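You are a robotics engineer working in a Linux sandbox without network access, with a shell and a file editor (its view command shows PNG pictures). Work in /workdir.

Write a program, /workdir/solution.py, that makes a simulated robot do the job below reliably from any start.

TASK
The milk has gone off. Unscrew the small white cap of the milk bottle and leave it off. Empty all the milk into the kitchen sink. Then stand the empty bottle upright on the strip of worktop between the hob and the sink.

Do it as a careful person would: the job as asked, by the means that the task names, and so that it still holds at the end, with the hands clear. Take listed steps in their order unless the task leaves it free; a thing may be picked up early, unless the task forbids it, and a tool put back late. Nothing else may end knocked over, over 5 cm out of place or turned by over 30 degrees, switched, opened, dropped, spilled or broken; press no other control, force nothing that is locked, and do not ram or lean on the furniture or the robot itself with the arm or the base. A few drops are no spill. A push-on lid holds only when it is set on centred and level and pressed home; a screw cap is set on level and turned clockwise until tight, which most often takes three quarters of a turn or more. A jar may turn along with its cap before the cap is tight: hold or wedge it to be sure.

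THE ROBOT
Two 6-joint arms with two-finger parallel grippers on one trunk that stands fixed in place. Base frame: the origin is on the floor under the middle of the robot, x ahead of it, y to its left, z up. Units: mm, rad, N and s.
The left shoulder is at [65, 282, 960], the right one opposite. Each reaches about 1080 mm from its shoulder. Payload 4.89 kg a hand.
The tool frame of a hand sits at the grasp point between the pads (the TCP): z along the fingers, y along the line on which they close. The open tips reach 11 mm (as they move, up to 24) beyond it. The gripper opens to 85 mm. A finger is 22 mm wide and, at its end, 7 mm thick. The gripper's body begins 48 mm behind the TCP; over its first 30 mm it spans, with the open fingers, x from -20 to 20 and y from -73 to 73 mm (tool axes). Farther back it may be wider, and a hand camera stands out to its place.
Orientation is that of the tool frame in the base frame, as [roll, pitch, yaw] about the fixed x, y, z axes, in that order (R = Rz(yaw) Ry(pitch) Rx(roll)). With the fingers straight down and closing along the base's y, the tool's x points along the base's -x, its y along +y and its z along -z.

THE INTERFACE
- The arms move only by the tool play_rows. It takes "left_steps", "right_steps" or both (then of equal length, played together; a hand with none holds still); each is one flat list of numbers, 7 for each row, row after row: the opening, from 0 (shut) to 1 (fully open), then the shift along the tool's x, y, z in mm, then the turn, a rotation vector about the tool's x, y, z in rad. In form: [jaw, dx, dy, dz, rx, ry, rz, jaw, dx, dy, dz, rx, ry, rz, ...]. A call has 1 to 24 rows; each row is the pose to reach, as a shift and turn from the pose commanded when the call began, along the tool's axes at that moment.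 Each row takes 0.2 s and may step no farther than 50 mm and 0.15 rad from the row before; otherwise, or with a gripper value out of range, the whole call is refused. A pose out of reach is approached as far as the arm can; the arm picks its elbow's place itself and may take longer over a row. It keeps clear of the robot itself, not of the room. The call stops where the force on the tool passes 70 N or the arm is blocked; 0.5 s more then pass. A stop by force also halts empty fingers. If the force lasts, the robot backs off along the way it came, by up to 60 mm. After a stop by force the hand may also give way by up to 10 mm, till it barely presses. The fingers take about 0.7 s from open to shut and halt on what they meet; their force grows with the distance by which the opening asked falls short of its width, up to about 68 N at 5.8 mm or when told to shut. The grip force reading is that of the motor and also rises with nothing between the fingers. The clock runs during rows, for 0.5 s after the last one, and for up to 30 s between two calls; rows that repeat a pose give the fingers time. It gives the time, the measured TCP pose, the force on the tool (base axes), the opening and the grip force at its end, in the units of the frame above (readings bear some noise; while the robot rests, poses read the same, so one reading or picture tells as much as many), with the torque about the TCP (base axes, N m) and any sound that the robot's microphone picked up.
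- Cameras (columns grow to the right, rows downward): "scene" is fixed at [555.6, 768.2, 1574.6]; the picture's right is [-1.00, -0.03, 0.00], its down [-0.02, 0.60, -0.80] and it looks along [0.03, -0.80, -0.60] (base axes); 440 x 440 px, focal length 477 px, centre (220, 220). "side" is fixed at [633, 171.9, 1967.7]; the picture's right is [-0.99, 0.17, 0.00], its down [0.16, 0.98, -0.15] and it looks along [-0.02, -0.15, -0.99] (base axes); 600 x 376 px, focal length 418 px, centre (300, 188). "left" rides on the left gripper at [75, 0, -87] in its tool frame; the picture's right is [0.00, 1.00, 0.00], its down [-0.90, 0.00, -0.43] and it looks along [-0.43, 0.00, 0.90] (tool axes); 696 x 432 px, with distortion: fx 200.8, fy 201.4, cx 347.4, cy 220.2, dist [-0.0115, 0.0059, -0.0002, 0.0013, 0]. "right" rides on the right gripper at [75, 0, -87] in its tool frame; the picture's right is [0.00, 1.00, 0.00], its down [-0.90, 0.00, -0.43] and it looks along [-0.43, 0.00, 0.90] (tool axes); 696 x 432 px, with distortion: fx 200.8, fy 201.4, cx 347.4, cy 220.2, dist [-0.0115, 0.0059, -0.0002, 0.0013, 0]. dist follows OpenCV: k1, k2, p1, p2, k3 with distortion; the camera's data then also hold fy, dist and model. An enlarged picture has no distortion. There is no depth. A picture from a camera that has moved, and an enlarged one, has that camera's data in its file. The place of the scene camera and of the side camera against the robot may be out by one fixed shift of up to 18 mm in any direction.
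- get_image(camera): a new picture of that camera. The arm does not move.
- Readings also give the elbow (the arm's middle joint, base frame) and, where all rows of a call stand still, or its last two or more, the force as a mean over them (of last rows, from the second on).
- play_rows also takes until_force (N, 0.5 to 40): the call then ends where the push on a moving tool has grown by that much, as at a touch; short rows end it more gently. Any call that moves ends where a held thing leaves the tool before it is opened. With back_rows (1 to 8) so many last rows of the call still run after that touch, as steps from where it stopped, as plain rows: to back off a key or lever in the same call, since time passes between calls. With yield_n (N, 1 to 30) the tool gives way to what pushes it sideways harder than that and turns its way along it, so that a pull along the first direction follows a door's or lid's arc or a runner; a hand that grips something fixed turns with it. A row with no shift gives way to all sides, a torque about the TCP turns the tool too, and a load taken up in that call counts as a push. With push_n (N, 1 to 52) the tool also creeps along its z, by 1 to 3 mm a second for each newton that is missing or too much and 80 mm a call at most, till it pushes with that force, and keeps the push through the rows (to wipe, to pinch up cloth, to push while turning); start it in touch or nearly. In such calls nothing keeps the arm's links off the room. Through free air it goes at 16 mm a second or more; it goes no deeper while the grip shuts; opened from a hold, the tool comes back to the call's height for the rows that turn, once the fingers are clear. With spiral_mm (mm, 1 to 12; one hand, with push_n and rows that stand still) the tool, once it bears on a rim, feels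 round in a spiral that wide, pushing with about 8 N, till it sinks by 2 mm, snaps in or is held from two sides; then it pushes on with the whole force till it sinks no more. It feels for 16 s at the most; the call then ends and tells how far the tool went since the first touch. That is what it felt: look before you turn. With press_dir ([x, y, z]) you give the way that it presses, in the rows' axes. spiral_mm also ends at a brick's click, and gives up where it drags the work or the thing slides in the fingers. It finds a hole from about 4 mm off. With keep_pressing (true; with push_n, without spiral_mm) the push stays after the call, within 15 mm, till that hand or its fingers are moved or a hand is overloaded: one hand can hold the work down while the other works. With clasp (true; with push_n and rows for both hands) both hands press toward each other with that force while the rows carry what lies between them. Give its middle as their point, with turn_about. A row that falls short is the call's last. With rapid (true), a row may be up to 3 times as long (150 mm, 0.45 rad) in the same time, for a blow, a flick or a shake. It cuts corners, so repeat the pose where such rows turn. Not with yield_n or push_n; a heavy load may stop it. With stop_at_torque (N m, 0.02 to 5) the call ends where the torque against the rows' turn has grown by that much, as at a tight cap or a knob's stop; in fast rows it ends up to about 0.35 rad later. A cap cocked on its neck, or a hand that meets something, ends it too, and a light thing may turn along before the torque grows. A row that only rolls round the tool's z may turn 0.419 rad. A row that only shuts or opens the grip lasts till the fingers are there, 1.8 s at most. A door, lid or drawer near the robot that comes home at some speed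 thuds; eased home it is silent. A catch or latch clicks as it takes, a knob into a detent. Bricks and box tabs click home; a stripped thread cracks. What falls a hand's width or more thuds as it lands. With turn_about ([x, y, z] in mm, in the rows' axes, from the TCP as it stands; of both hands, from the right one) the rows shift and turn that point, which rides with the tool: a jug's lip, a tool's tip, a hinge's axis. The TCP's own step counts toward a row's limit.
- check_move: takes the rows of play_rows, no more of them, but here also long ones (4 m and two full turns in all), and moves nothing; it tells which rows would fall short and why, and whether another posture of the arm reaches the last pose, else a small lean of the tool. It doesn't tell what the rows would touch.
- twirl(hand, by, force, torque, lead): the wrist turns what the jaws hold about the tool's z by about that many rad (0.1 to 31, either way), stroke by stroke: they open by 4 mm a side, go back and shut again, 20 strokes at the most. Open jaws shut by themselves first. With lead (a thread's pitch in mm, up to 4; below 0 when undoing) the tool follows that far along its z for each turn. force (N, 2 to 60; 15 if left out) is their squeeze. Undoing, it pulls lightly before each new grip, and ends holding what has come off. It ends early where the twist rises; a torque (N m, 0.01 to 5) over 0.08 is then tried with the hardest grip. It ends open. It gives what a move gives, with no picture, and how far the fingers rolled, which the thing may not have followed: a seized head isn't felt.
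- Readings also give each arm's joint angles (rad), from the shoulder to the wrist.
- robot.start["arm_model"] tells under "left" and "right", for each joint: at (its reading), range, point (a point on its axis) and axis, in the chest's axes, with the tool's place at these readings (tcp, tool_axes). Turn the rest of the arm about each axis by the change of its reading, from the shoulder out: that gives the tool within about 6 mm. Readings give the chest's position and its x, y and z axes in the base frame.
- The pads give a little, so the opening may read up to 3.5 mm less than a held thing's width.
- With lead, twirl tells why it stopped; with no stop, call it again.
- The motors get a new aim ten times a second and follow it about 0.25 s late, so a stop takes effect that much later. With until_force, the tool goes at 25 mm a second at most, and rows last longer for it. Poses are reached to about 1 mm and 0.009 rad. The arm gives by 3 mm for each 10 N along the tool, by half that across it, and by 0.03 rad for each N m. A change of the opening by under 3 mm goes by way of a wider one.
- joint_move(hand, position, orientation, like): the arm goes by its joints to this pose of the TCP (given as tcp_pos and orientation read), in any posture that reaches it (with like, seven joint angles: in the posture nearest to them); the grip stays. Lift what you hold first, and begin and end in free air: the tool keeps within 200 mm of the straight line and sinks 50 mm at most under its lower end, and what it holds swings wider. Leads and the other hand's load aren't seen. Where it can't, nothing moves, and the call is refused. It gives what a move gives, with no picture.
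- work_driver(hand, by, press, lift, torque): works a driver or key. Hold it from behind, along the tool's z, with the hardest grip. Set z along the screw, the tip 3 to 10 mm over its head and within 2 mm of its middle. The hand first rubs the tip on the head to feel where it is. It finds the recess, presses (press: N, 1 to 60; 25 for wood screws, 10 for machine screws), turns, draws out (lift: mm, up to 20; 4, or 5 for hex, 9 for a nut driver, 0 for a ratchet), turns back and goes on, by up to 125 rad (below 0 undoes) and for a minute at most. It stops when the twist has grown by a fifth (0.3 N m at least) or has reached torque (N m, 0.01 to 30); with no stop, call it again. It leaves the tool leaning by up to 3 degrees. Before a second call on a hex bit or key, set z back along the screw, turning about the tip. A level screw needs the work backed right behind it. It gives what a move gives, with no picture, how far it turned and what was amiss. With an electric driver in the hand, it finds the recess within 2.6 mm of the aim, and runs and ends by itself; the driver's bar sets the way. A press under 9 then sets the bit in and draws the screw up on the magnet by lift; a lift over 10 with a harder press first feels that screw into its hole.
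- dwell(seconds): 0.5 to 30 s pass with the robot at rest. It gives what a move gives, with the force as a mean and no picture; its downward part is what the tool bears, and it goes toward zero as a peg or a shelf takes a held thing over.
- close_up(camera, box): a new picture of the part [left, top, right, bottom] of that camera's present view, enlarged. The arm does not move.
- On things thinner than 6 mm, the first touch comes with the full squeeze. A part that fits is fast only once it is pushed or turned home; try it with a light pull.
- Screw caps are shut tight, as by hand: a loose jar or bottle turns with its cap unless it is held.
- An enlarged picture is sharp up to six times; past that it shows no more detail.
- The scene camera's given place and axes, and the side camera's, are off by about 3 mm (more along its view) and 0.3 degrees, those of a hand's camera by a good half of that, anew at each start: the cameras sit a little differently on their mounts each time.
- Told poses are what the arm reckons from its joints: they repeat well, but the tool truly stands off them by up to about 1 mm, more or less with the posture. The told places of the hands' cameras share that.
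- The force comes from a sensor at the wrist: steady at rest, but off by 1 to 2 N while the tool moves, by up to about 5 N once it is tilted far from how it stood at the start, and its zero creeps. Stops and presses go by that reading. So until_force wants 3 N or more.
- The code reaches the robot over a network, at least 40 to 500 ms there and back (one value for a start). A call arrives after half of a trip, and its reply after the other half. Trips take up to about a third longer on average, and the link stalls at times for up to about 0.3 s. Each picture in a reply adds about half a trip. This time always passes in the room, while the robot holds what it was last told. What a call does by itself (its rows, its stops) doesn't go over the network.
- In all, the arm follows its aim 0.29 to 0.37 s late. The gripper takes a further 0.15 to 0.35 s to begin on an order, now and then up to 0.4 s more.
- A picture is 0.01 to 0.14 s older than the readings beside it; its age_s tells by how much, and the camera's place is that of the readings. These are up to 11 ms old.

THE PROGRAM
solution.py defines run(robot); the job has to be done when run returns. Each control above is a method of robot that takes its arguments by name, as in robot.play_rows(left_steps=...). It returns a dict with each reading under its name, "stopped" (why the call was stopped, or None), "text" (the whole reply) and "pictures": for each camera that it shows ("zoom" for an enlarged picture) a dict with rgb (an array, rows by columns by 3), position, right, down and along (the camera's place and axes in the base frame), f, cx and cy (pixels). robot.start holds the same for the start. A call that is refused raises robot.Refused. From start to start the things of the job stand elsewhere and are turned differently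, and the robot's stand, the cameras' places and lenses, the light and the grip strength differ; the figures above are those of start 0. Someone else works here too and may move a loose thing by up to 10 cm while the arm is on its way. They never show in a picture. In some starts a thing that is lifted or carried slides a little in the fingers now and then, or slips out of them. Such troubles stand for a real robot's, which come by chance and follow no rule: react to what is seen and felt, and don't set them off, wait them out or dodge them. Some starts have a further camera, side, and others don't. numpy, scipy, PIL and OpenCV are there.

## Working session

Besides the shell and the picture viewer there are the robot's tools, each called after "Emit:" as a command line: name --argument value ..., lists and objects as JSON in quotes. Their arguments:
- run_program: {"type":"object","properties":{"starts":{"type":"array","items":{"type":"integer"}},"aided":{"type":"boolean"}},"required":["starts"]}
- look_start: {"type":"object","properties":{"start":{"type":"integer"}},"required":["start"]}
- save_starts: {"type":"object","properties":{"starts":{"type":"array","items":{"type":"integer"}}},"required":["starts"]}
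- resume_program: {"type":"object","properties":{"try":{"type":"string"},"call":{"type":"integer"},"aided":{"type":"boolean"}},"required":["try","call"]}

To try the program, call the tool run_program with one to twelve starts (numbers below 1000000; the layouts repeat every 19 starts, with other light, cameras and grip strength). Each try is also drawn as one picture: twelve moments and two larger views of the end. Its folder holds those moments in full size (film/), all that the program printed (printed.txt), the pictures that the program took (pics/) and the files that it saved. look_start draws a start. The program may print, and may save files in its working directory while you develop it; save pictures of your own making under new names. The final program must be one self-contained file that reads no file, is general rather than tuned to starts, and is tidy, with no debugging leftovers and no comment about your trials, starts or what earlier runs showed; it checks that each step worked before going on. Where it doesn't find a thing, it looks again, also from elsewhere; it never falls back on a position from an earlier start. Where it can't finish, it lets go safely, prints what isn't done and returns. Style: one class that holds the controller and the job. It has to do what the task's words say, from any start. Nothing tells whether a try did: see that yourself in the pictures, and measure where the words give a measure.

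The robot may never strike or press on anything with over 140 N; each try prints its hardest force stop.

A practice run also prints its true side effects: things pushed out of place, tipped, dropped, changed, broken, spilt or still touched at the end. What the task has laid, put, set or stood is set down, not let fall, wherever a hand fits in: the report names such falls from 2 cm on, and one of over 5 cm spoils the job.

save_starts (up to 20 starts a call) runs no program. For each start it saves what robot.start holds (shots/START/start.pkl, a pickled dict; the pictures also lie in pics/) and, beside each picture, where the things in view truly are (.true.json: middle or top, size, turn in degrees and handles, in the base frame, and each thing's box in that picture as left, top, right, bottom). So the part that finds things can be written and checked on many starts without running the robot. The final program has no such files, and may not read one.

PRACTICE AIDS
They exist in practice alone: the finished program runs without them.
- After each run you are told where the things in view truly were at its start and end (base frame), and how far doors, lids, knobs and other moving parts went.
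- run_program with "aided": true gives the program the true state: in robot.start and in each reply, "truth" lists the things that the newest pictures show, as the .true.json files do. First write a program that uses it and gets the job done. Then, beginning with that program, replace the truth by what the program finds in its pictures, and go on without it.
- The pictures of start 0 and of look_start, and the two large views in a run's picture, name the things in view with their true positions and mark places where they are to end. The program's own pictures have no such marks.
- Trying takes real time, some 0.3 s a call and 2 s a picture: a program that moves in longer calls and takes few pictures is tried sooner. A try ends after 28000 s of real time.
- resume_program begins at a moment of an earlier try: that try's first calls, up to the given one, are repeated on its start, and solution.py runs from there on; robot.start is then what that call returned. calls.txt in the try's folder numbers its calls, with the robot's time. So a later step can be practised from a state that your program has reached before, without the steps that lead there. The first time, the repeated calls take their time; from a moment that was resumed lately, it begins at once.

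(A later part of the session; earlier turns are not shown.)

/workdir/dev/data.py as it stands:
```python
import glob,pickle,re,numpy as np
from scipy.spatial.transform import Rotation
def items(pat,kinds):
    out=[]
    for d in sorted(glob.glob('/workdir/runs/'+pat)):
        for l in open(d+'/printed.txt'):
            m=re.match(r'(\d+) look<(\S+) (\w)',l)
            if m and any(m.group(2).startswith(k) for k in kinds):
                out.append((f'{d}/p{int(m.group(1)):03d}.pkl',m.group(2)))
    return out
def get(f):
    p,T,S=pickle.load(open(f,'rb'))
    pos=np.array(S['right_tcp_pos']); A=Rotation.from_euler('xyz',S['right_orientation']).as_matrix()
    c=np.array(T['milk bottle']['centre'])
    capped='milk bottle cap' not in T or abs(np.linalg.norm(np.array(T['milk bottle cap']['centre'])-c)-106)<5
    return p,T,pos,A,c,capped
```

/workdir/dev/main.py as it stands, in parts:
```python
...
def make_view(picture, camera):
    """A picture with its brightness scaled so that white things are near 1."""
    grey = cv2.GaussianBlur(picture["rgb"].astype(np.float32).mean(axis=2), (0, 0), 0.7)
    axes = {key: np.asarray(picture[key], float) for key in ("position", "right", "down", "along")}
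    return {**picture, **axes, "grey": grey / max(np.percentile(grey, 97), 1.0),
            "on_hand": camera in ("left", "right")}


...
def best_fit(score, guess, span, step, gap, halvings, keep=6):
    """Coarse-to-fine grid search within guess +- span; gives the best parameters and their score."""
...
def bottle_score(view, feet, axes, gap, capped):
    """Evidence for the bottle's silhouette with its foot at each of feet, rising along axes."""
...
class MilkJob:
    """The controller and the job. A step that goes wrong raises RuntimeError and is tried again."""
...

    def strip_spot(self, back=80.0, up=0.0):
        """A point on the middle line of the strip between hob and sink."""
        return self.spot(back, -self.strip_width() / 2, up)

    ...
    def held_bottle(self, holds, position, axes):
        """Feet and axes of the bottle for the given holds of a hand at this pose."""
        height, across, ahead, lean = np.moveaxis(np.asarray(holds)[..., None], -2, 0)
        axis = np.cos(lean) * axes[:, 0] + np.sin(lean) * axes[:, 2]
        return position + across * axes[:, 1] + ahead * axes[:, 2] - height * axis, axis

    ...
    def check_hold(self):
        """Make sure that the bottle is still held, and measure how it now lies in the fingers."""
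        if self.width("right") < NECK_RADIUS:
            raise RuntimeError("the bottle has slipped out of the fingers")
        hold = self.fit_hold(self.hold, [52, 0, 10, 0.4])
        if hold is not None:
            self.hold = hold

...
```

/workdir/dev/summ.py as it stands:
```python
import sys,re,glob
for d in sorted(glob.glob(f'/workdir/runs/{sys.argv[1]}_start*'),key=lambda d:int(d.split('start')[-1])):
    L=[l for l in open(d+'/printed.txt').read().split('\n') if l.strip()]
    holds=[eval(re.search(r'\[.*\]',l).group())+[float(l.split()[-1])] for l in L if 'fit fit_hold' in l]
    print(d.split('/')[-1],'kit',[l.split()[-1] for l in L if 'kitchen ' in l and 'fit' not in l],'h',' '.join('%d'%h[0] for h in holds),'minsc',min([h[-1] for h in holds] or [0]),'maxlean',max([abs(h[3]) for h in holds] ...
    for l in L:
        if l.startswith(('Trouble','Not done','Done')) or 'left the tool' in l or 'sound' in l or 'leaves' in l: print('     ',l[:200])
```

Emit:
run_program --starts '[100,101,102,103,104,105,106,107,108,109,110,111]' --aided true

```text
start 100: the program ran to its end; ended at 201 s after 86 calls; force stops 0; side effects: none; picture: runs/010_start100/film.png
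truly, at the start (base frame, mm): milk bottle middle [711.0, 256.0, 1020.0], turned 161.0 degrees; sink bowl middle [886.0, -140.0, 752.0], turned -90.0 degrees; worktop by the hob top [780.0, 250.0, 910.0], turned -90.0 degrees; milk bottle cap middle [711.0, 256.0, 1126.0], turned 161.0 degrees
truly, at the end (base frame, mm): milk bottle middle [747.0, 243.0, 1020.0], turned 161.0 degrees; sink bowl middle [886.0, -140.0, 752.0], turned -90.0 degrees; worktop by the hob top [780.0, 250.0, 910.0], turned -90.0 degrees; milk bottle cap middle [620.0, 442.0, 917.0], turned 25.0 degrees; back hob knob middle [710.0, 445.0, 920.0], turned to 240.0 degrees (shut 240.0, open 0.0); serving spoon middle [1049.0, 105.0, 1031.0], turned -90.0 degrees; program dial middle [594.0, 467.0, 762.0], turned to 0.0 degrees (shut 0.0, open 315.0); front hob knob middle [710.0, 545.0, 920.0], turned to 240.0 degrees (shut 240.0, open 0.0)
truly, parts that move: back hob knob turns from 240 (shut) to 0 (open) degrees: 240 at the start, 240 to 240 on the way, 240 at the end; fan slider slides from 0 (shut) to 36 (open) mm: 0 at the start, 0 to 0 on the way, 0 at the end; program dial turns from 0 (shut) to 315 (open) degrees: 0 at the start, 0 to 0 on the way, 0 at the end; washer start button slides from 0 (shut) to 2 (open) mm: -0 at the start, -0 to -0 on the way, -0 at the end; washer power button slides from 0 (shut) to 2 (open) mm: -0 at the start, -0 to -0 on the way, -0 at the end; front hob knob turns from 240 (shut) to 0 (open) degrees: 240 at the start, 240 to 240 on the way, 240 at the end; oven door turns from 0 (shut) to 88 (open) degrees: -0 at the start, -0 to -0 on the way, -0 at the end; kitchen tap spout turns from 0 (shut) to 60 (open) degrees: 0 at the start, 0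 to 0 on the way, 0 at the end

start 101: the program ran to its end; ended at 186 s after 82 calls; force stops 0; side effects: none; picture: runs/010_start101/film.png
truly, at the start (base frame, mm): milk bottle middle [684.0, 200.0, 1020.0], turned -118.0 degrees; sink bowl middle [836.0, -140.0, 752.0], turned -90.0 degrees; worktop by the hob top [730.0, 250.0, 910.0], turned -90.0 degrees; milk bottle cap middle [684.0, 200.0, 1126.0], turned -118.0 degrees; kitchen window handle middle [225.0, 678.0, 1280.0], turned to 90.0 degrees (shut 0.0, open 90.0)
truly, at the end (base frame, mm): milk bottle middle [698.0, 240.0, 1020.0], turned -118.0 degrees; sink bowl middle [836.0, -140.0, 752.0], turned -90.0 degrees; worktop by the hob top [730.0, 250.0, 910.0], turned -90.0 degrees; milk bottle cap middle [576.0, 441.0, 917.0], turned 96.0 degrees; back hob knob middle [660.0, 445.0, 920.0], turned to 240.0 degrees (shut 240.0, open 0.0); serving spoon middle [999.0, 105.0, 1031.0], turned -90.0 degrees; front hob knob middle [660.0, 545.0, 920.0], turned to 240.0 degrees (shut 240.0, open 0.0)
truly, parts that move: kitchen window handle turns from 0 (shut) to 90 (open) degrees: 90 at the start, 90 to 90 on the way, 90 at the end; back hob knob turns from 240 (shut) to 0 (open) degrees: 240 at the start, 240 to 240 on the way, 240 at the end; fan slider slides from 0 (shut) to 36 (open) mm: 0 at the start, 0 to 0 on the way, 0 at the end; front hob knob turns from 240 (shut) to 0 (open) degrees: 240 at the start, 240 to 240 on the way, 240 at the end; oven door turns from 0 (shut) to 88 (open) degrees: -0 at the start, -0 to -0 on the way, -0 at the end; kitchen tap spout turns from 0 (shut) to 60 (open) degrees: 0 at the start, 0 to 0 on the way, 0 at the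 end; kitchen tap lever turns from 0 (shut) to 40 (open) degrees: 0 at the start, 0 to 0 on the way, 0 at the end

start 102: the program ran to its end; ended at 184 s after 87 calls; force stops 0; side effects: none; picture: runs/010_start102/film.png
truly, at the start (base frame, mm): milk bottle middle [724.0, 265.0, 1020.0], turned 30.0 degrees; sink bowl middle [886.0, -190.0, 752.0], turned -90.0 degrees; worktop by the hob top [780.0, 200.0, 910.0], turned -90.0 degrees
truly, at the end (base frame, mm): milk bottle middle [738.0, 185.0, 1020.0], turned 30.0 degrees; sink bowl middle [886.0, -190.0, 752.0], turned -90.0 degrees; worktop by the hob top [780.0, 200.0, 910.0], turned -90.0 degrees; milk bottle cap middle [619.0, 392.0, 917.0], turned -103.0 degrees; back hob knob middle [710.0, 395.0, 920.0], turned to 240.0 degrees (shut 240.0, open 0.0); serving spoon middle [1049.0, 55.0, 1031.0], turned -90.0 degrees; front hob knob middle [710.0, 495.0, 920.0], turned to 240.0 degrees (shut 240.0, open 0.0)
truly, parts that move: back hob knob turns from 240 (shut) to 0 (open) degrees: 240 at the start, 240 to 240 on the way, 240 at the end; fan slider slides from 0 (shut) to 36 (open) mm: 0 at the start, 0 to 0 on the way, 0 at the end; front hob knob turns from 240 (shut) to 0 (open) degrees: 240 at the start, 240 to 240 on the way, 240 at the end; washer power button slides from 0 (shut) to 2 (open) mm: -0 at the start, -0 to -0 on the way, -0 at the end; oven door turns from 0 (shut) to 88 (open) degrees: -0 at the start, -0 to -0 on the way, -0 at the end; kitchen tap spout turns from 0 (shut) to 60 (open) degrees: 0 at the start, 0 to 0 on the way, 0 at the end; kitchen tap lever turns from 0 (shut) to 40 (open) degrees: 0 at the start, 0 to 0 on the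 way, 0 at the end

start 103: the program ran to its end; ended at 164 s after 82 calls; force stops 0; side effects: none; picture: runs/010_start103/film.png
truly, at the start (base frame, mm): milk bottle middle [756.0, 223.0, 1020.0], turned 74.0 degrees; sink bowl middle [936.0, -140.0, 752.0], turned -90.0 degrees; worktop by the hob top [830.0, 250.0, 910.0], turned -90.0 degrees; milk bottle cap middle [756.0, 223.0, 1126.0], turned 74.0 degrees
truly, at the end (base frame, mm): milk bottle middle [794.0, 236.0, 1020.0], turned 77.0 degrees; sink bowl middle [936.0, -140.0, 752.0], turned -90.0 degrees; worktop by the hob top [830.0, 250.0, 910.0], turned -90.0 degrees; milk bottle cap middle [669.0, 440.0, 917.0], turned -61.0 degrees; back hob knob middle [760.0, 445.0, 920.0], turned to 240.0 degrees (shut 240.0, open 0.0); program dial middle [644.0, 467.0, 762.0], turned to 0.0 degrees (shut 0.0, open 315.0); serving spoon middle [1099.0, 105.0, 1031.0], turned -90.0 degrees; front hob knob middle [760.0, 545.0, 920.0], turned to 240.0 degrees (shut 240.0, open 0.0)
truly, parts that move: back hob knob turns from 240 (shut) to 0 (open) degrees: 240 at the start, 240 to 240 on the way, 240 at the end; fan slider slides from 0 (shut) to 36 (open) mm: 0 at the start, 0 to 0 on the way, 0 at the end; washer start button slides from 0 (shut) to 2 (open) mm: -0 at the start, -0 to -0 on the way, -0 at the end; washer power button slides from 0 (shut) to 2 (open) mm: -0 at the start, -0 to -0 on the way, -0 at the end; program dial turns from 0 (shut) to 315 (open) degrees: 0 at the start, 0 to 0 on the way, 0 at the end; front hob knob turns from 240 (shut) to 0 (open) degrees: 240 at the start, 240 to 240 on the way, 240 at the end; oven door turns from 0 (shut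) to 88 (open) degrees: -0 at the start, -0 to -0 on the way, -0 at the end; kitchen tap spout turns from 0 (shut) to 60 (open) degrees: 0 at the start, 0 to 0 on the way, 0 at the end

start 104: the program ran to its end; ended at 196 s after 82 calls; force stops 0; side effects: none; picture: runs/010_start104/film.png
truly, at the start (base frame, mm): milk bottle middle [711.0, 244.0, 1020.0], turned -73.0 degrees; sink bowl middle [886.0, -90.0, 752.0], turned -90.0 degrees; worktop by the hob top [780.0, 300.0, 910.0], turned -90.0 degrees; milk bottle cap middle [711.0, 244.0, 1126.0], turned -73.0 degrees
truly, at the end (base frame, mm): milk bottle middle [744.0, 291.0, 1020.0], turned -69.0 degrees; sink bowl middle [886.0, -90.0, 752.0], turned -90.0 degrees; worktop by the hob top [780.0, 300.0, 910.0], turned -90.0 degrees; milk bottle cap middle [623.0, 492.0, 917.0], turned 148.0 degrees; back hob knob middle [710.0, 495.0, 920.0], turned to 240.0 degrees (shut 240.0, open 0.0); serving spoon middle [1049.0, 155.0, 1031.0], turned -90.0 degrees; front hob knob middle [710.0, 595.0, 920.0], turned to 240.0 degrees (shut 240.0, open 0.0)
truly, parts that move: back hob knob turns from 240 (shut) to 0 (open) degrees: 240 at the start, 240 to 240 on the way, 240 at the end; fan slider slides from 0 (shut) to 36 (open) mm: 0 at the start, 0 to 0 on the way, 0 at the end; washer start button slides from 0 (shut) to 2 (open) mm: -0 at the start, -0 to -0 on the way, -0 at the end; front hob knob turns from 240 (shut) to 0 (open) degrees: 240 at the start, 240 to 240 on the way, 240 at the end; oven door turns from 0 (shut) to 88 (open) degrees: -0 at the start, -0 to -0 on the way, -0 at the end; kitchen tap spout turns from 0 (shut) to 60 (open) degrees: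 0 at the start, 0 to 0 on the way, 0 at the end; kitchen tap lever turns from 0 (shut) to 40 (open) degrees: 0 at the start, 0 to 0 on the way, 0 at the end

start 105: the program ran to its end; ended at 188 s after 84 calls; force stops 0; side effects: none; picture: runs/010_start105/film.png
truly, at the start (base frame, mm): milk bottle middle [674.0, 327.0, 1020.0], turned -112.0 degrees; sink bowl middle [836.0, -90.0, 752.0], turned -90.0 degrees; worktop by the hob top [730.0, 300.0, 910.0], turned -90.0 degrees; milk bottle cap middle [674.0, 327.0, 1126.0], turned -112.0 degrees; kitchen window handle middle [225.0, 728.0, 1280.0], turned to 90.0 degrees (shut 0.0, open 90.0)
truly, at the end (base frame, mm): milk bottle middle [699.0, 295.0, 1020.0], turned -112.0 degrees; sink bowl middle [836.0, -90.0, 752.0], turned -90.0 degrees; worktop by the hob top [730.0, 300.0, 910.0], turned -90.0 degrees; milk bottle cap middle [575.0, 498.0, 917.0], turned 114.0 degrees; back hob knob middle [660.0, 495.0, 920.0], turned to 240.0 degrees (shut 240.0, open 0.0); serving spoon middle [999.0, 155.0, 1031.0], turned -90.0 degrees; program dial middle [544.0, 517.0, 762.0], turned to 0.0 degrees (shut 0.0, open 315.0); front hob knob middle [660.0, 595.0, 920.0], turned to 240.0 degrees (shut 240.0, open 0.0); skimmer middle [1026.0, 186.0, 1038.0], turned -70.0 degrees
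truly, parts that move: kitchen window handle turns from 0 (shut) to 90 (open) degrees: 90 at the start, 90 to 90 on the way, 90 at the end; back hob knob turns from 240 (shut) to 0 (open) degrees: 240 at the start, 240 to 240 on the way, 240 at the end; fan slider slides from 0 (shut) to 36 (open) mm: 0 at the start, 0 to 0 on the way, 0 at the end; program dial turns from 0 (shut) to 315 (open) degrees: 0 at the start, 0 to 0 on the way, 0 at the end; front hob knob turns from 240 (shut) to 0 (open) degrees: 240 at the start, 240 to 240 on the way, 240 at the end; oven door turns from 0 (shut) to 88 (open) degrees: -0 at the start, -0 to -0 on the way, -0 at the end; kitchen tap spout turns from 0 (shut) to 60 (open) degrees: 0 at the start, 0 to 0 on the way, 0 at the end; kitchen tap lever turns from 0 (shut) to 40 (open) degrees: 0 at the start, 0 to 0 on the way, 0 at the end

start 106: the program ran to its end; ended at 175 s after 86 calls; force stops 0; side effects: none; picture: runs/010_start106/film.png
truly, at the start (base frame, mm): milk bottle middle [733.0, 265.0, 1020.0], turned 50.0 degrees; sink bowl middle [886.0, -190.0, 752.0], turned -90.0 degrees; worktop by the hob top [780.0, 200.0, 910.0], turned -90.0 degrees; milk bottle cap middle [733.0, 265.0, 1126.0], turned 50.0 degrees
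truly, at the end (base frame, mm): milk bottle middle [738.0, 189.0, 1020.0], turned 46.0 degrees; sink bowl middle [886.0, -190.0, 752.0], turned -90.0 degrees; worktop by the hob top [780.0, 200.0, 910.0], turned -90.0 degrees; milk bottle cap middle [609.0, 398.0, 917.0], turned -82.0 degrees; back hob knob middle [710.0, 395.0, 920.0], turned to 240.0 degrees (shut 240.0, open 0.0); serving spoon middle [1049.0, 55.0, 1031.0], turned -90.0 degrees; front hob knob middle [710.0, 495.0, 920.0], turned to 240.0 degrees (shut 240.0, open 0.0)
truly, parts that move: back hob knob turns from 240 (shut) to 0 (open) degrees: 240 at the start, 240 to 240 on the way, 240 at the end; fan slider slides from 0 (shut) to 36 (open) mm: 0 at the start, 0 to 0 on the way, 0 at the end; front hob knob turns from 240 (shut) to 0 (open) degrees: 240 at the start, 240 to 240 on the way, 240 at the end; washer power button slides from 0 (shut) to 2 (open) mm: -0 at the start, -0 to -0 on the way, -0 at the end; oven door turns from 0 (shut) to 88 (open) degrees: -0 at the start, -0 to -0 on the way, -0 at the end; kitchen tap spout turns from 0 (shut) to 60 (open) degrees: 0 at the start, 0 to 0 on the way, 0 at the end; kitchen tap lever turns from 0 (shut) to 40 (open) degrees: 0 at the start, 0 to 0 on the way, 0 at the end

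start 107: the program ran to its end; ended at 194 s after 84 calls; force stops 0; side effects: none; picture: runs/010_start107/film.png
truly, at the start (base frame, mm): milk bottle middle [701.0, 228.0, 1020.0], turned 33.0 degrees; sink bowl middle [886.0, -190.0, 752.0], turned -90.0 degrees; worktop by the hob top [780.0, 200.0, 910.0], turned -90.0 degrees; milk bottle cap middle [701.0, 228.0, 1126.0], turned 33.0 degrees
truly, at the end (base frame, mm): milk bottle middle [747.0, 185.0, 1020.0], turned 41.0 degrees; sink bowl middle [886.0, -190.0, 752.0], turned -90.0 degrees; worktop by the hob top [780.0, 200.0, 910.0], turned -90.0 degrees; milk bottle cap middle [628.0, 390.0, 917.0], turned -106.0 degrees; back hob knob middle [710.0, 395.0, 920.0], turned to 240.0 degrees (shut 240.0, open 0.0); serving spoon middle [1049.0, 55.0, 1031.0], turned -90.0 degrees; front hob knob middle [710.0, 495.0, 920.0], turned to 240.0 degrees (shut 240.0, open 0.0)
truly, parts that move: back hob knob turns from 240 (shut) to 0 (open) degrees: 240 at the start, 240 to 240 on the way, 240 at the end; fan slider slides from 0 (shut) to 36 (open) mm: 0 at the start, 0 to 0 on the way, 0 at the end; washer start button slides from 0 (shut) to 2 (open) mm: -0 at the start, -0 to -0 on the way, -0 at the end; washer power button slides from 0 (shut) to 2 (open) mm: -0 at the start, -0 to -0 on the way, -0 at the end; front hob knob turns from 240 (shut) to 0 (open) degrees: 240 at the start, 240 to 240 on the way, 240 at the end; oven door turns from 0 (shut) to 88 (open) degrees: -0 at the start, -0 to -0 on the way, -0 at the end; kitchen tap spout turns from 0 (shut) to 60 (open) degrees: 0 at the start, 0 to 0 on the way, 0 at the end; kitchen tap lever turns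 from 0 (shut) to 40 (open) degrees: 0 at the start, 0 to 0 on the way, 0 at the end

start 108: the program ran to its end; ended at 171 s after 83 calls; force stops 0; side effects: none; picture: runs/010_start108/film.png
truly, at the start (base frame, mm): milk bottle middle [730.0, 216.0, 1020.0], turned 51.0 degrees; sink bowl middle [887.0, -190.0, 752.0], turned -90.0 degrees; worktop by the hob top [780.0, 200.0, 910.0], turned -90.0 degrees; milk bottle cap middle [730.0, 216.0, 1126.0], turned 51.0 degrees
truly, at the end (base frame, mm): milk bottle middle [735.0, 192.0, 1020.0], turned 46.0 degrees; sink bowl middle [887.0, -190.0, 752.0], turned -90.0 degrees; worktop by the hob top [780.0, 200.0, 910.0], turned -90.0 degrees; milk bottle cap middle [627.0, 390.0, 917.0], turned -86.0 degrees; back hob knob middle [710.0, 395.0, 920.0], turned to 240.0 degrees (shut 240.0, open 0.0); serving spoon middle [1049.0, 55.0, 1031.0], turned -90.0 degrees; front hob knob middle [710.0, 495.0, 920.0], turned to 240.0 degrees (shut 240.0, open 0.0)
truly, parts that move: back hob knob turns from 240 (shut) to 0 (open) degrees: 240 at the start, 240 to 240 on the way, 240 at the end; fan slider slides from 0 (shut) to 36 (open) mm: 0 at the start, 0 to 0 on the way, 0 at the end; washer start button slides from 0 (shut) to 2 (open) mm: -0 at the start, -0 to -0 on the way, -0 at the end; washer power button slides from 0 (shut) to 2 (open) mm: -0 at the start, -0 to -0 on the way, -0 at the end; program dial turns from 0 (shut) to 315 (open) degrees: 0 at the start, 0 to 0 on the way, 0 at the end; front hob knob turns from 240 (shut) to 0 (open) degrees: 240 at the start, 240 to 240 on the way, 240 at the end; oven door turns from 0 (shut) to 88 (open) degrees: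 -0 at the start, -0 to -0 on the way, -0 at the end; kitchen tap spout turns from 0 (shut) to 60 (open) degrees: 0 at the start, 0 to 0 on the way, 0 at the end

start 109: the program ran to its end; ended at 211 s after 85 calls; force stops 0; side effects: none; picture: runs/010_start109/film.png
truly, at the start (base frame, mm): milk bottle middle [729.0, 253.0, 1020.0], turned 139.0 degrees; sink bowl middle [886.0, -140.0, 752.0], turned -90.0 degrees; worktop by the hob top [780.0, 250.0, 910.0], turned -90.0 degrees; milk bottle cap middle [729.0, 253.0, 1126.0], turned 139.0 degrees
truly, at the end (base frame, mm): milk bottle middle [744.0, 231.0, 1020.0], turned 138.0 degrees; sink bowl middle [886.0, -140.0, 752.0], turned -90.0 degrees; worktop by the hob top [780.0, 250.0, 910.0], turned -90.0 degrees; milk bottle cap middle [624.0, 436.0, 917.0], turned 1.0 degrees; back hob knob middle [710.0, 445.0, 920.0], turned to 240.0 degrees (shut 240.0, open 0.0); serving spoon middle [1049.0, 105.0, 1031.0], turned -90.0 degrees; front hob knob middle [710.0, 545.0, 920.0], turned to 240.0 degrees (shut 240.0, open 0.0)
truly, parts that move: back hob knob turns from 240 (shut) to 0 (open) degrees: 240 at the start, 240 to 240 on the way, 240 at the end; fan slider slides from 0 (shut) to 36 (open) mm: 0 at the start, 0 to 0 on the way, 0 at the end; washer start button slides from 0 (shut) to 2 (open) mm: -0 at the start, -0 to -0 on the way, -0 at the end; program dial turns from 0 (shut) to 315 (open) degrees: 0 at the start, 0 to 0 on the way, 0 at the end; front hob knob turns from 240 (shut) to 0 (open) degrees: 240 at the start, 240 to 240 on the way, 240 at the end; oven door turns from 0 (shut) to 88 (open) degrees: -0 at the start, -0 to -0 on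 the way, -0 at the end; kitchen tap spout turns from 0 (shut) to 60 (open) degrees: 0 at the start, 0 to 0 on the way, 0 at the end; kitchen tap lever turns from 0 (shut) to 40 (open) degrees: 0 at the start, 0 to 0 on the way, 0 at the end

start 110: the program ran to its end; ended at 238 s after 93 calls; force stops 0; side effects: none; picture: runs/010_start110/film.png
truly, at the start (base frame, mm): milk bottle middle [737.0, 222.0, 1020.0], turned 161.0 degrees; sink bowl middle [886.0, -90.0, 752.0], turned -90.0 degrees; worktop by the hob top [780.0, 300.0, 910.0], turned -90.0 degrees; milk bottle cap middle [737.0, 222.0, 1126.0], turned 161.0 degrees; back hob knob middle [710.0, 495.0, 920.0], turned to 240.0 degrees (shut 240.0, open 0.0)
truly, at the end (base frame, mm): milk bottle middle [737.0, 284.0, 1020.0], turned 155.0 degrees; sink bowl middle [886.0, -90.0, 752.0], turned -90.0 degrees; worktop by the hob top [780.0, 300.0, 910.0], turned -90.0 degrees; milk bottle cap middle [618.0, 492.0, 917.0], turned 21.0 degrees; back hob knob middle [710.0, 495.0, 920.0], turned to 240.0 degrees (shut 240.0, open 0.0); serving spoon middle [1049.0, 155.0, 1031.0], turned -90.0 degrees; program dial middle [594.0, 517.0, 762.0], turned to 0.0 degrees (shut 0.0, open 315.0); front hob knob middle [710.0, 595.0, 920.0], turned to 240.0 degrees (shut 240.0, open 0.0)
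truly, parts that move: back hob knob turns from 240 (shut) to 0 (open) degrees: 240 at the start, 240 to 240 on the way, 240 at the end; fan slider slides from 0 (shut) to 36 (open) mm: 0 at the start, 0 to 0 on the way, 0 at the end; front hob knob turns from 240 (shut) to 0 (open) degrees: 240 at the start, 240 to 240 on the way, 240 at the end; program dial turns from 0 (shut) to 315 (open) degrees: 0 at the start, 0 to 0 on the way, 0 at the end; oven door turns from 0 (shut) to 88 (open) degrees: -0 at the start, -0 to -0 on the way, -0 at the end; kitchen tap spout turns from 0 (shut) to 60 (open) degrees: 0 at the start, 0 to 0 on the way, 0 at the end; kitchen tap lever turns from 0 (shut) to 40 (open) degrees: 0 at the start, 0 to 0 on the way, 0 at the end

start 111: the program ran to its end; ended at 166 s after 82 calls; force stops 0; side effects: none; picture: runs/010_start111/film.png
truly, at the start (base frame, mm): milk bottle middle [764.0, 152.0, 1020.0], turned -69.0 degrees; sink bowl middle [936.0, -190.0, 752.0], turned -90.0 degrees; worktop by the hob top [830.0, 200.0, 910.0], turned -90.0 degrees; milk bottle cap middle [764.0, 152.0, 1126.0], turned -69.0 degrees
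truly, at the end (base frame, mm): milk bottle middle [792.0, 190.0, 1020.0], turned -69.0 degrees; sink bowl middle [936.0, -190.0, 752.0], turned -90.0 degrees; worktop by the hob top [830.0, 200.0, 910.0], turned -90.0 degrees; milk bottle cap middle [670.0, 395.0, 917.0], turned 145.0 degrees; back hob knob middle [760.0, 395.0, 920.0], turned to 240.0 degrees (shut 240.0, open 0.0); program dial middle [644.0, 417.0, 762.0], turned to 0.0 degrees (shut 0.0, open 315.0); serving spoon middle [1099.0, 55.0, 1031.0], turned -90.0 degrees; front hob knob middle [760.0, 495.0, 920.0], turned to 240.0 degrees (shut 240.0, open 0.0)
truly, parts that move: back hob knob turns from 240 (shut) to 0 (open) degrees: 240 at the start, 240 to 240 on the way, 240 at the end; fan slider slides from 0 (shut) to 36 (open) mm: 0 at the start, 0 to 0 on the way, 0 at the end; washer start button slides from 0 (shut) to 2 (open) mm: -0 at the start, -0 to -0 on the way, -0 at the end; program dial turns from 0 (shut) to 315 (open) degrees: 0 at the start, 0 to 0 on the way, 0 at the end; front hob knob turns from 240 (shut) to 0 (open) degrees: 240 at the start, 240 to 240 on the way, 240 at the end; oven door turns from 0 (shut) to 88 (open) degrees: -0 at the start, -0 to -0 on the way, -0 at the end; kitchen tap spout turns from 0 (shut) to 60 (open) degrees: 0 at the start, 0 to 0 on the way, 0 at the end; kitchen tap lever turns from 0 (shut) to 40 (open) degrees: 0 at the start, 0 to 0 on the way, 0 at the end
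```

```bash
cd /workdir; python dev/summ.py 010
```

```text
010_start100 kit ['1.56', '1.89'] h 99 101 99 99 99 99 99 99 97 99 97 97 97 97 99 97 99 97 99 99 minsc 0.33 maxlean 0.04
      Done.
010_start101 kit ['1.49', '1.72'] h 100 100 100 100 100 102 102 100 100 102 100 100 108 102 102 102 100 102 102 minsc 0.2 maxlean 0.06
      Done.
010_start102 kit ['1.46', '1.66'] h 99 99 99 99 99 99 99 99 99 99 99 99 99 99 97 99 99 99 99 99 99 minsc 0.24 maxlean 0.04
      Done.
010_start103 kit ['1.38', '1.6'] h 99 99 101 101 99 101 101 99 99 99 99 99 101 101 101 101 99 99 99 minsc 0.32 maxlean 0.06
      Done.
010_start104 kit ['1.17', '1.85'] h 100 100 100 100 102 102 102 102 102 104 100 100 102 104 100 100 100 100 102 minsc 0.26 maxlean 0.04
      Done.
010_start105 kit ['1.53', '1.79'] h 100 100 100 100 102 100 102 100 100 98 98 100 100 100 100 100 100 100 100 100 minsc 0.24 maxlean 0.02
      Done.
010_start106 kit ['1.7', '1.72'] h 100 102 100 100 100 100 102 102 102 100 102 110 100 102 100 100 102 100 100 102 100 minsc 0.26 maxlean 0.08
      Done.
010_start107 kit ['1.44', '1.88'] h 99 99 99 99 101 99 99 99 99 99 99 99 99 99 99 101 99 99 99 101 minsc 0.32 maxlean 0.06
      Done.
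010_start108 kit ['1.35', '1.62'] h 99 99 99 99 99 99 99 99 97 99 99 99 99 99 99 99 99 99 99 minsc 0.32 maxlean 0.04
      Done.
010_start109 kit ['1.53', '1.81'] h 99 99 99 99 101 99 101 101 99 101 99 99 99 99 99 99 99 97 99 99 minsc 0.27 maxlean 0.04
      Done.
010_start110 kit ['1.42', '1.73'] h 100 100 132 98 100 100 100 100 100 102 100 100 98 98 98 98 98 98 98 100 100 100 minsc 0.34 maxlean 0.08
      Done.
010_start111 kit ['1.24', '1.73'] h 99 99 99 99 99 99 101 103 101 103 101 101 103 103 103 103 103 103 103 minsc 0.33 maxlean 0.06
      Done.
```

```bash
cd /workdir/dev && cat > t_seq.py <<'EOF'
import main as M, sys, time
from main import *
from data import *
from multiprocessing import Pool
np.set_printoptions(precision=2,suppress=True,linewidth=220)
def one(d):
    out=[]
    for f,k in items(d,['fit_hold'])[1:]:
        p,T,pos,A,c,capped=get(f); v=make_view(p,'right'); tr=(c-pos)@A; true=np.array([110-tr[0],tr[1],tr[2],0])
        def sc(h,gap):
            feet,ax=MilkJob.held_bottle(None,h[:,:4],pos,A)
            ax=ax+h[:,4:]*A[:,1]; feet=feet-150*h[:,4:]*A[:,1]
            return bottle_score(v,feet,ax,gap,capped)
        h0,s0=best_fit(sc,np.r_[true,0],[4,3,6,0,0],[4,1,2,.04,.01],1,2)
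        h1,s1=best_fit(sc,np.r_[true,0],[4,3,6,0,.02],[4,1,2,.04,.01],1,2)
        out.append([h0[1],h0[2],s0,h1[4]*100,s1])
    return d,np.array(out).T
with Pool(2) as P:
    for d,o in P.map(one,['010_start101','010_start102','010_start106']): print(d); print(o)
EOF
python t_seq.py
```

```text
010_start101
[[-1.37 -1.17 -1.63 -0.99 -0.61  0.01 -0.32 -0.25  0.3   0.24 -0.37 -0.76  0.19 -0.06 -0.01 -1.02 -1.27 -1.09]
 [-0.44 -0.89 -2.29 -1.63 -1.73 -0.84 -1.17 -0.92 -1.22 -1.3  -0.32 -0.65 -2.94 -3.28 -3.34 -0.92 -2.36 -2.21]
 [ 0.51  0.52  0.48  0.44  0.46  0.5   0.5   0.45  0.45  0.44  0.44  0.49  0.42  0.41  0.42  0.42  0.52  0.51]
 [-0.25 -0.25 -0.5   0.25  0.25  0.   -0.25  0.   -0.25 -0.5   0.25  0.   -0.25 -0.75 -0.75 -0.5  -0.5  -0.75]
 [ 0.51  0.52  0.48  0.44  0.47  0.5   0.5   0.45  0.45  0.45  0.44  0.49  0.43  0.42  0.43  0.43  0.52  0.52]]
010_start102
[[-0.71 -0.9  -0.8  -0.14 -0.9  -0.77 -0.88 -0.56 -0.72 -0.08 -0.29 -0.19 -0.62 -0.83 -0.68 -0.79 -1.3  -0.92 -0.97 -0.96]
 [-3.28 -3.13 -3.29 -5.11 -3.54 -2.82 -2.58 -2.87 -1.89 -2.59 -2.61 -2.42 -2.82 -2.5  -2.01 -2.67 -3.11 -3.08 -2.6  -2.48]
 [ 0.55  0.53  0.44  0.42  0.44  0.45  0.45  0.51  0.52  0.44  0.41  0.45  0.48  0.44  0.38  0.42  0.43  0.42  0.51  0.5 ]
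 [ 0.25  0.    0.    0.5   0.25  0.25  0.    0.    0.25 -0.25  0.25  0.    0.5   0.25 -0.75  0.    0.   -0.25  0.25  0.5 ]
 [ 0.56  0.53  0.44  0.44  0.45  0.45  0.45  0.51  0.52  0.45  0.42  0.45  0.48  0.45  0.38  0.42  0.43  0.43  0.53  0.51]]
010_start106
[[-0.91 -0.95 -0.63 -0.63 -1.15 -0.6  -0.55  0.32 -0.04  0.2   0.43  0.6   0.32  0.14 -0.62 -0.19 -0.73 -0.63 -0.58 -0.57]
 [-1.12 -1.31 -1.39 -1.8  -1.65 -2.1  -1.44 -1.8  -1.36 -0.82 -1.32 -1.29 -2.21 -1.23 -1.91 -1.19 -1.25 -1.49 -1.13 -1.13]
 [ 0.56  0.53  0.44  0.44  0.43  0.44  0.38  0.39  0.57  0.44  0.4   0.48  0.43  0.51  0.39  0.48  0.49  0.53  0.5   0.5 ]
 [-0.5   0.25  0.25 -0.25  0.    0.    0.    0.    0.25 -0.25 -0.25  0.    0.    0.   -0.5  -0.25  0.    0.   -0.25 -0.25]
 [ 0.58  0.53  0.44  0.44  0.43  0.44  0.38  0.39  0.57  0.45  0.4   0.48  0.43  0.51  0.4   0.48  0.49  0.53  0.5   0.5 ]]
```

```bash
cd /workdir && sed -i 's/self.fit_hold(self.hold, \[52, 0, 10, 0.4\])/self.fit_hold(self.hold, [48, 1, 8, 0.36])/' dev/main.py; grep -v '^\s*$' runs/010_start110/printed.txt | cut -c1-170 | grep -A22 '^36 ' | grep -v '^[0-9]* look'
```

```text
36 move<lift<carry r 106.7 [739.4, 222.4, 1041.4] [-4.7, -5.2, -2.2] 59.3 87.5 ('tle', [738, 221, 1020], 0)
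      fit fit_hold [132.1, 1.0, -6.0, 0.04] 0.42
38 load<set_down<regrip r 109.5 [739.4, 222.4, 1041.4] [-4.6, -5.1, -2.0] 59.3 87.4 ('tle', [738, 221, 1020], 0)
39 set_jaws<release<regrip r 112.3 [739.4, 222.4, 1041.4] [-4.5, -4.7, -1.7] 68.4 0.0 ('tle', [738, 221, 1020], 0)
40 set_jaws<release<regrip r 114.5 [739.4, 222.4, 1041.4] [-4.4, -4.7, -1.4] 85.1 0.0 ('tle', [738, 221, 1020], 0)
41 move<regrip<lift r 116.8 [731.5, 214.6, 1008.6] [-4.2, -4.3, -1.3] 85.1 0.1 ('tle', [738, 221, 1020], 0)
      fit fit_hold [98.6, 1.5, 9.0, 0.0] 0.49
43 move<grip_bottle<regrip r 119.4 [738.3, 220.0, 1010.3] [-4.6, -4.9, -2.0] 85.1 0.1 ('tle', [738, 221, 1020], 0)
      fit fit_hold [100.28, 0.0, 0.0, 0.0] 0.5
45 load<grip_bottle<regrip r 122.0 [738.3, 220.0, 1010.3] [-4.8, -4.8, -2.1] 85.1 0.0 ('tle', [738, 221, 1020], 0)
46 set_jaws<grip_bottle<regrip r 125.1 [738.4, 220.3, 1010.3] [-6.3, -4.4, -1.7] 58.7 86.7 ('tle', [739, 220, 1020], 0)
      fit fit_hold [100.28, 1.0, 0.0, 0.0] 0.52
48 move<lift<carry r 129.0 [738.7, 219.9, 1040.0] [-4.5, -4.5, -8.5] 58.7 86.5 ('tle', [739, 220, 1050], 0)
      fit fit_hold [100.28, 1.0, 1.0, 0.0] 0.51
50 load<lift<carry r 131.7 [738.7, 219.9, 1039.9] [-4.6, -4.6, -8.2] 58.7 87.0 ('tle', [739, 220, 1050], 0)
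51 move<carry<empty_bottle r 135.1 [735.9, 213.6, 1039.9] [-3.8, -5.0, -8.0] 58.7 86.8 ('tle', [736, 214, 1050], 0)
      fit fit_hold [100.28, 1.0, -1.0, 0.0] 0.45
```

View /workdir/runs/010_start110/film.png

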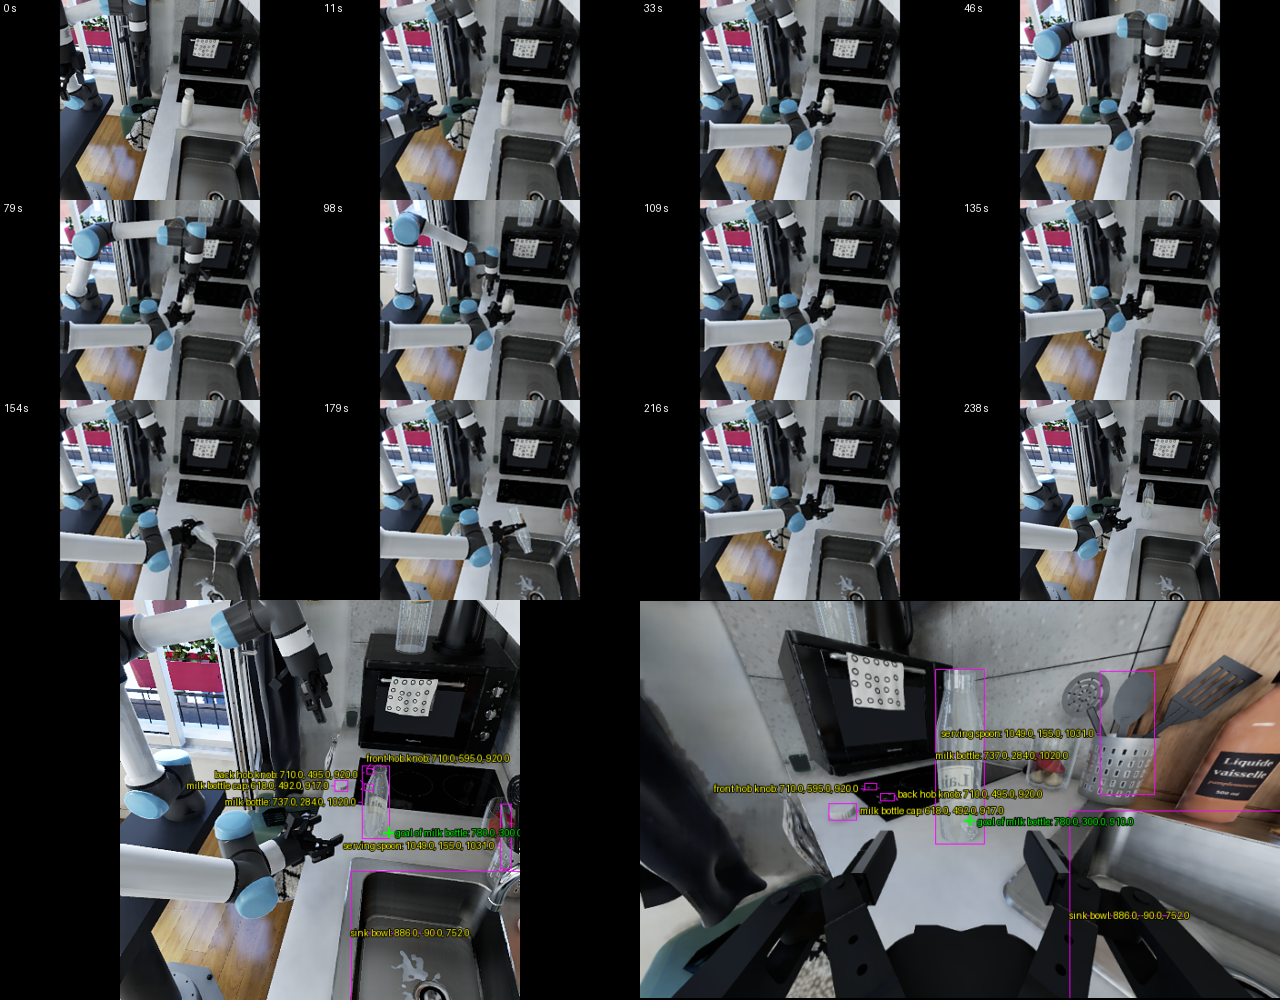

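```bash
cd /workdir/dev && sed -i 's/def strip_spot(self, back=80.0, up=0.0)/def strip_spot(self, back=95.0, up=0.0)/' main.py && cat > inject_tail.py <<'EOF'


# ======== fault injection (development only) ========
_L = [(677,290),(730,266),(702,255),(707,259),(732,216),(711,256),(684,200),(724,265),(756,223),(711,244),(674,327),(733,265),(701,228),(730,216),(729,253),(737,222),(764,152),(677,212),(732,229)]
_S = {0:('move<carry<empty_bottle',1),1:('move<tilt_to<empty_bottle',1),2:('move<tilt_to<empty_bottle',2),3:('move<tilt_to<empty_bottle',3),4:('move<tilt_to<empty_bottle',5),
      5:('move<tilt_to<raise_bottle',3),6:('move<carry<stand_bottle',1),7:('move<unscrew_cap<remove_cap',3),8:('move<put_cap_down<remove_cap',1),11:('move<tilt_to<raise_bottle',5)}
class Inject(Debug):
    cnt = 0; looks = 0
    def layout(s):
        c = s.T['milk bottle']['centre']
        if not hasattr(s, 'lay'): s.lay = int(np.argmin(np.linalg.norm(np.array(_L) - c[:2], axis=1)))
        return s.lay
    def rows(s, hand, poses):
        r = MilkJob.rows(s, hand, poses)
        f = _sys._getframe(1); names = []
        while f.f_code.co_name not in ('attempt', 'run'): names.append(f.f_code.co_name); f = f.f_back
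        key, n = _S.get(s.layout(), ('', 0))
        if '<'.join(names[:3]) == key:
            s.cnt += 1
            if s.cnt == n:
                a = np.array(r[hand + '_steps']).reshape(-1, 7); k = max(1, len(a) // 4)
                a[k:min(k + 4, len(a) - 1), 0] = 0.79 if hand == 'right' else 0.58
                print('INJECT', len(a)); r = {hand + '_steps': a.ravel().tolist()}
        return r
    def fit_standing(s, view, guess, span):
        s.looks += 1; L = s.layout()
        sh = {9: (2, [45, -75, 0]), 10: (5, [-60, -65, 0]), 12: (3, [35, 35, 0]), 13: (4, [-70, 40, 0])}.get(L)
        if sh and s.looks <= sh[0]:
            print('INJECT'); return np.array(s.T['milk bottle']['centre']) - [0, 0, 110] + sh[1]
        return MilkJob.fit_standing(s, view, guess, span)
def run(robot):
    j = Inject(robot); j.T.update({t['name']: t for t in robot.start.get('truth', [])}); j.run(); print('\n' * 3000)
EOF
cat main.py debug_tail.py inject_tail.py > ../solution.py
```

```text
(no output)
```

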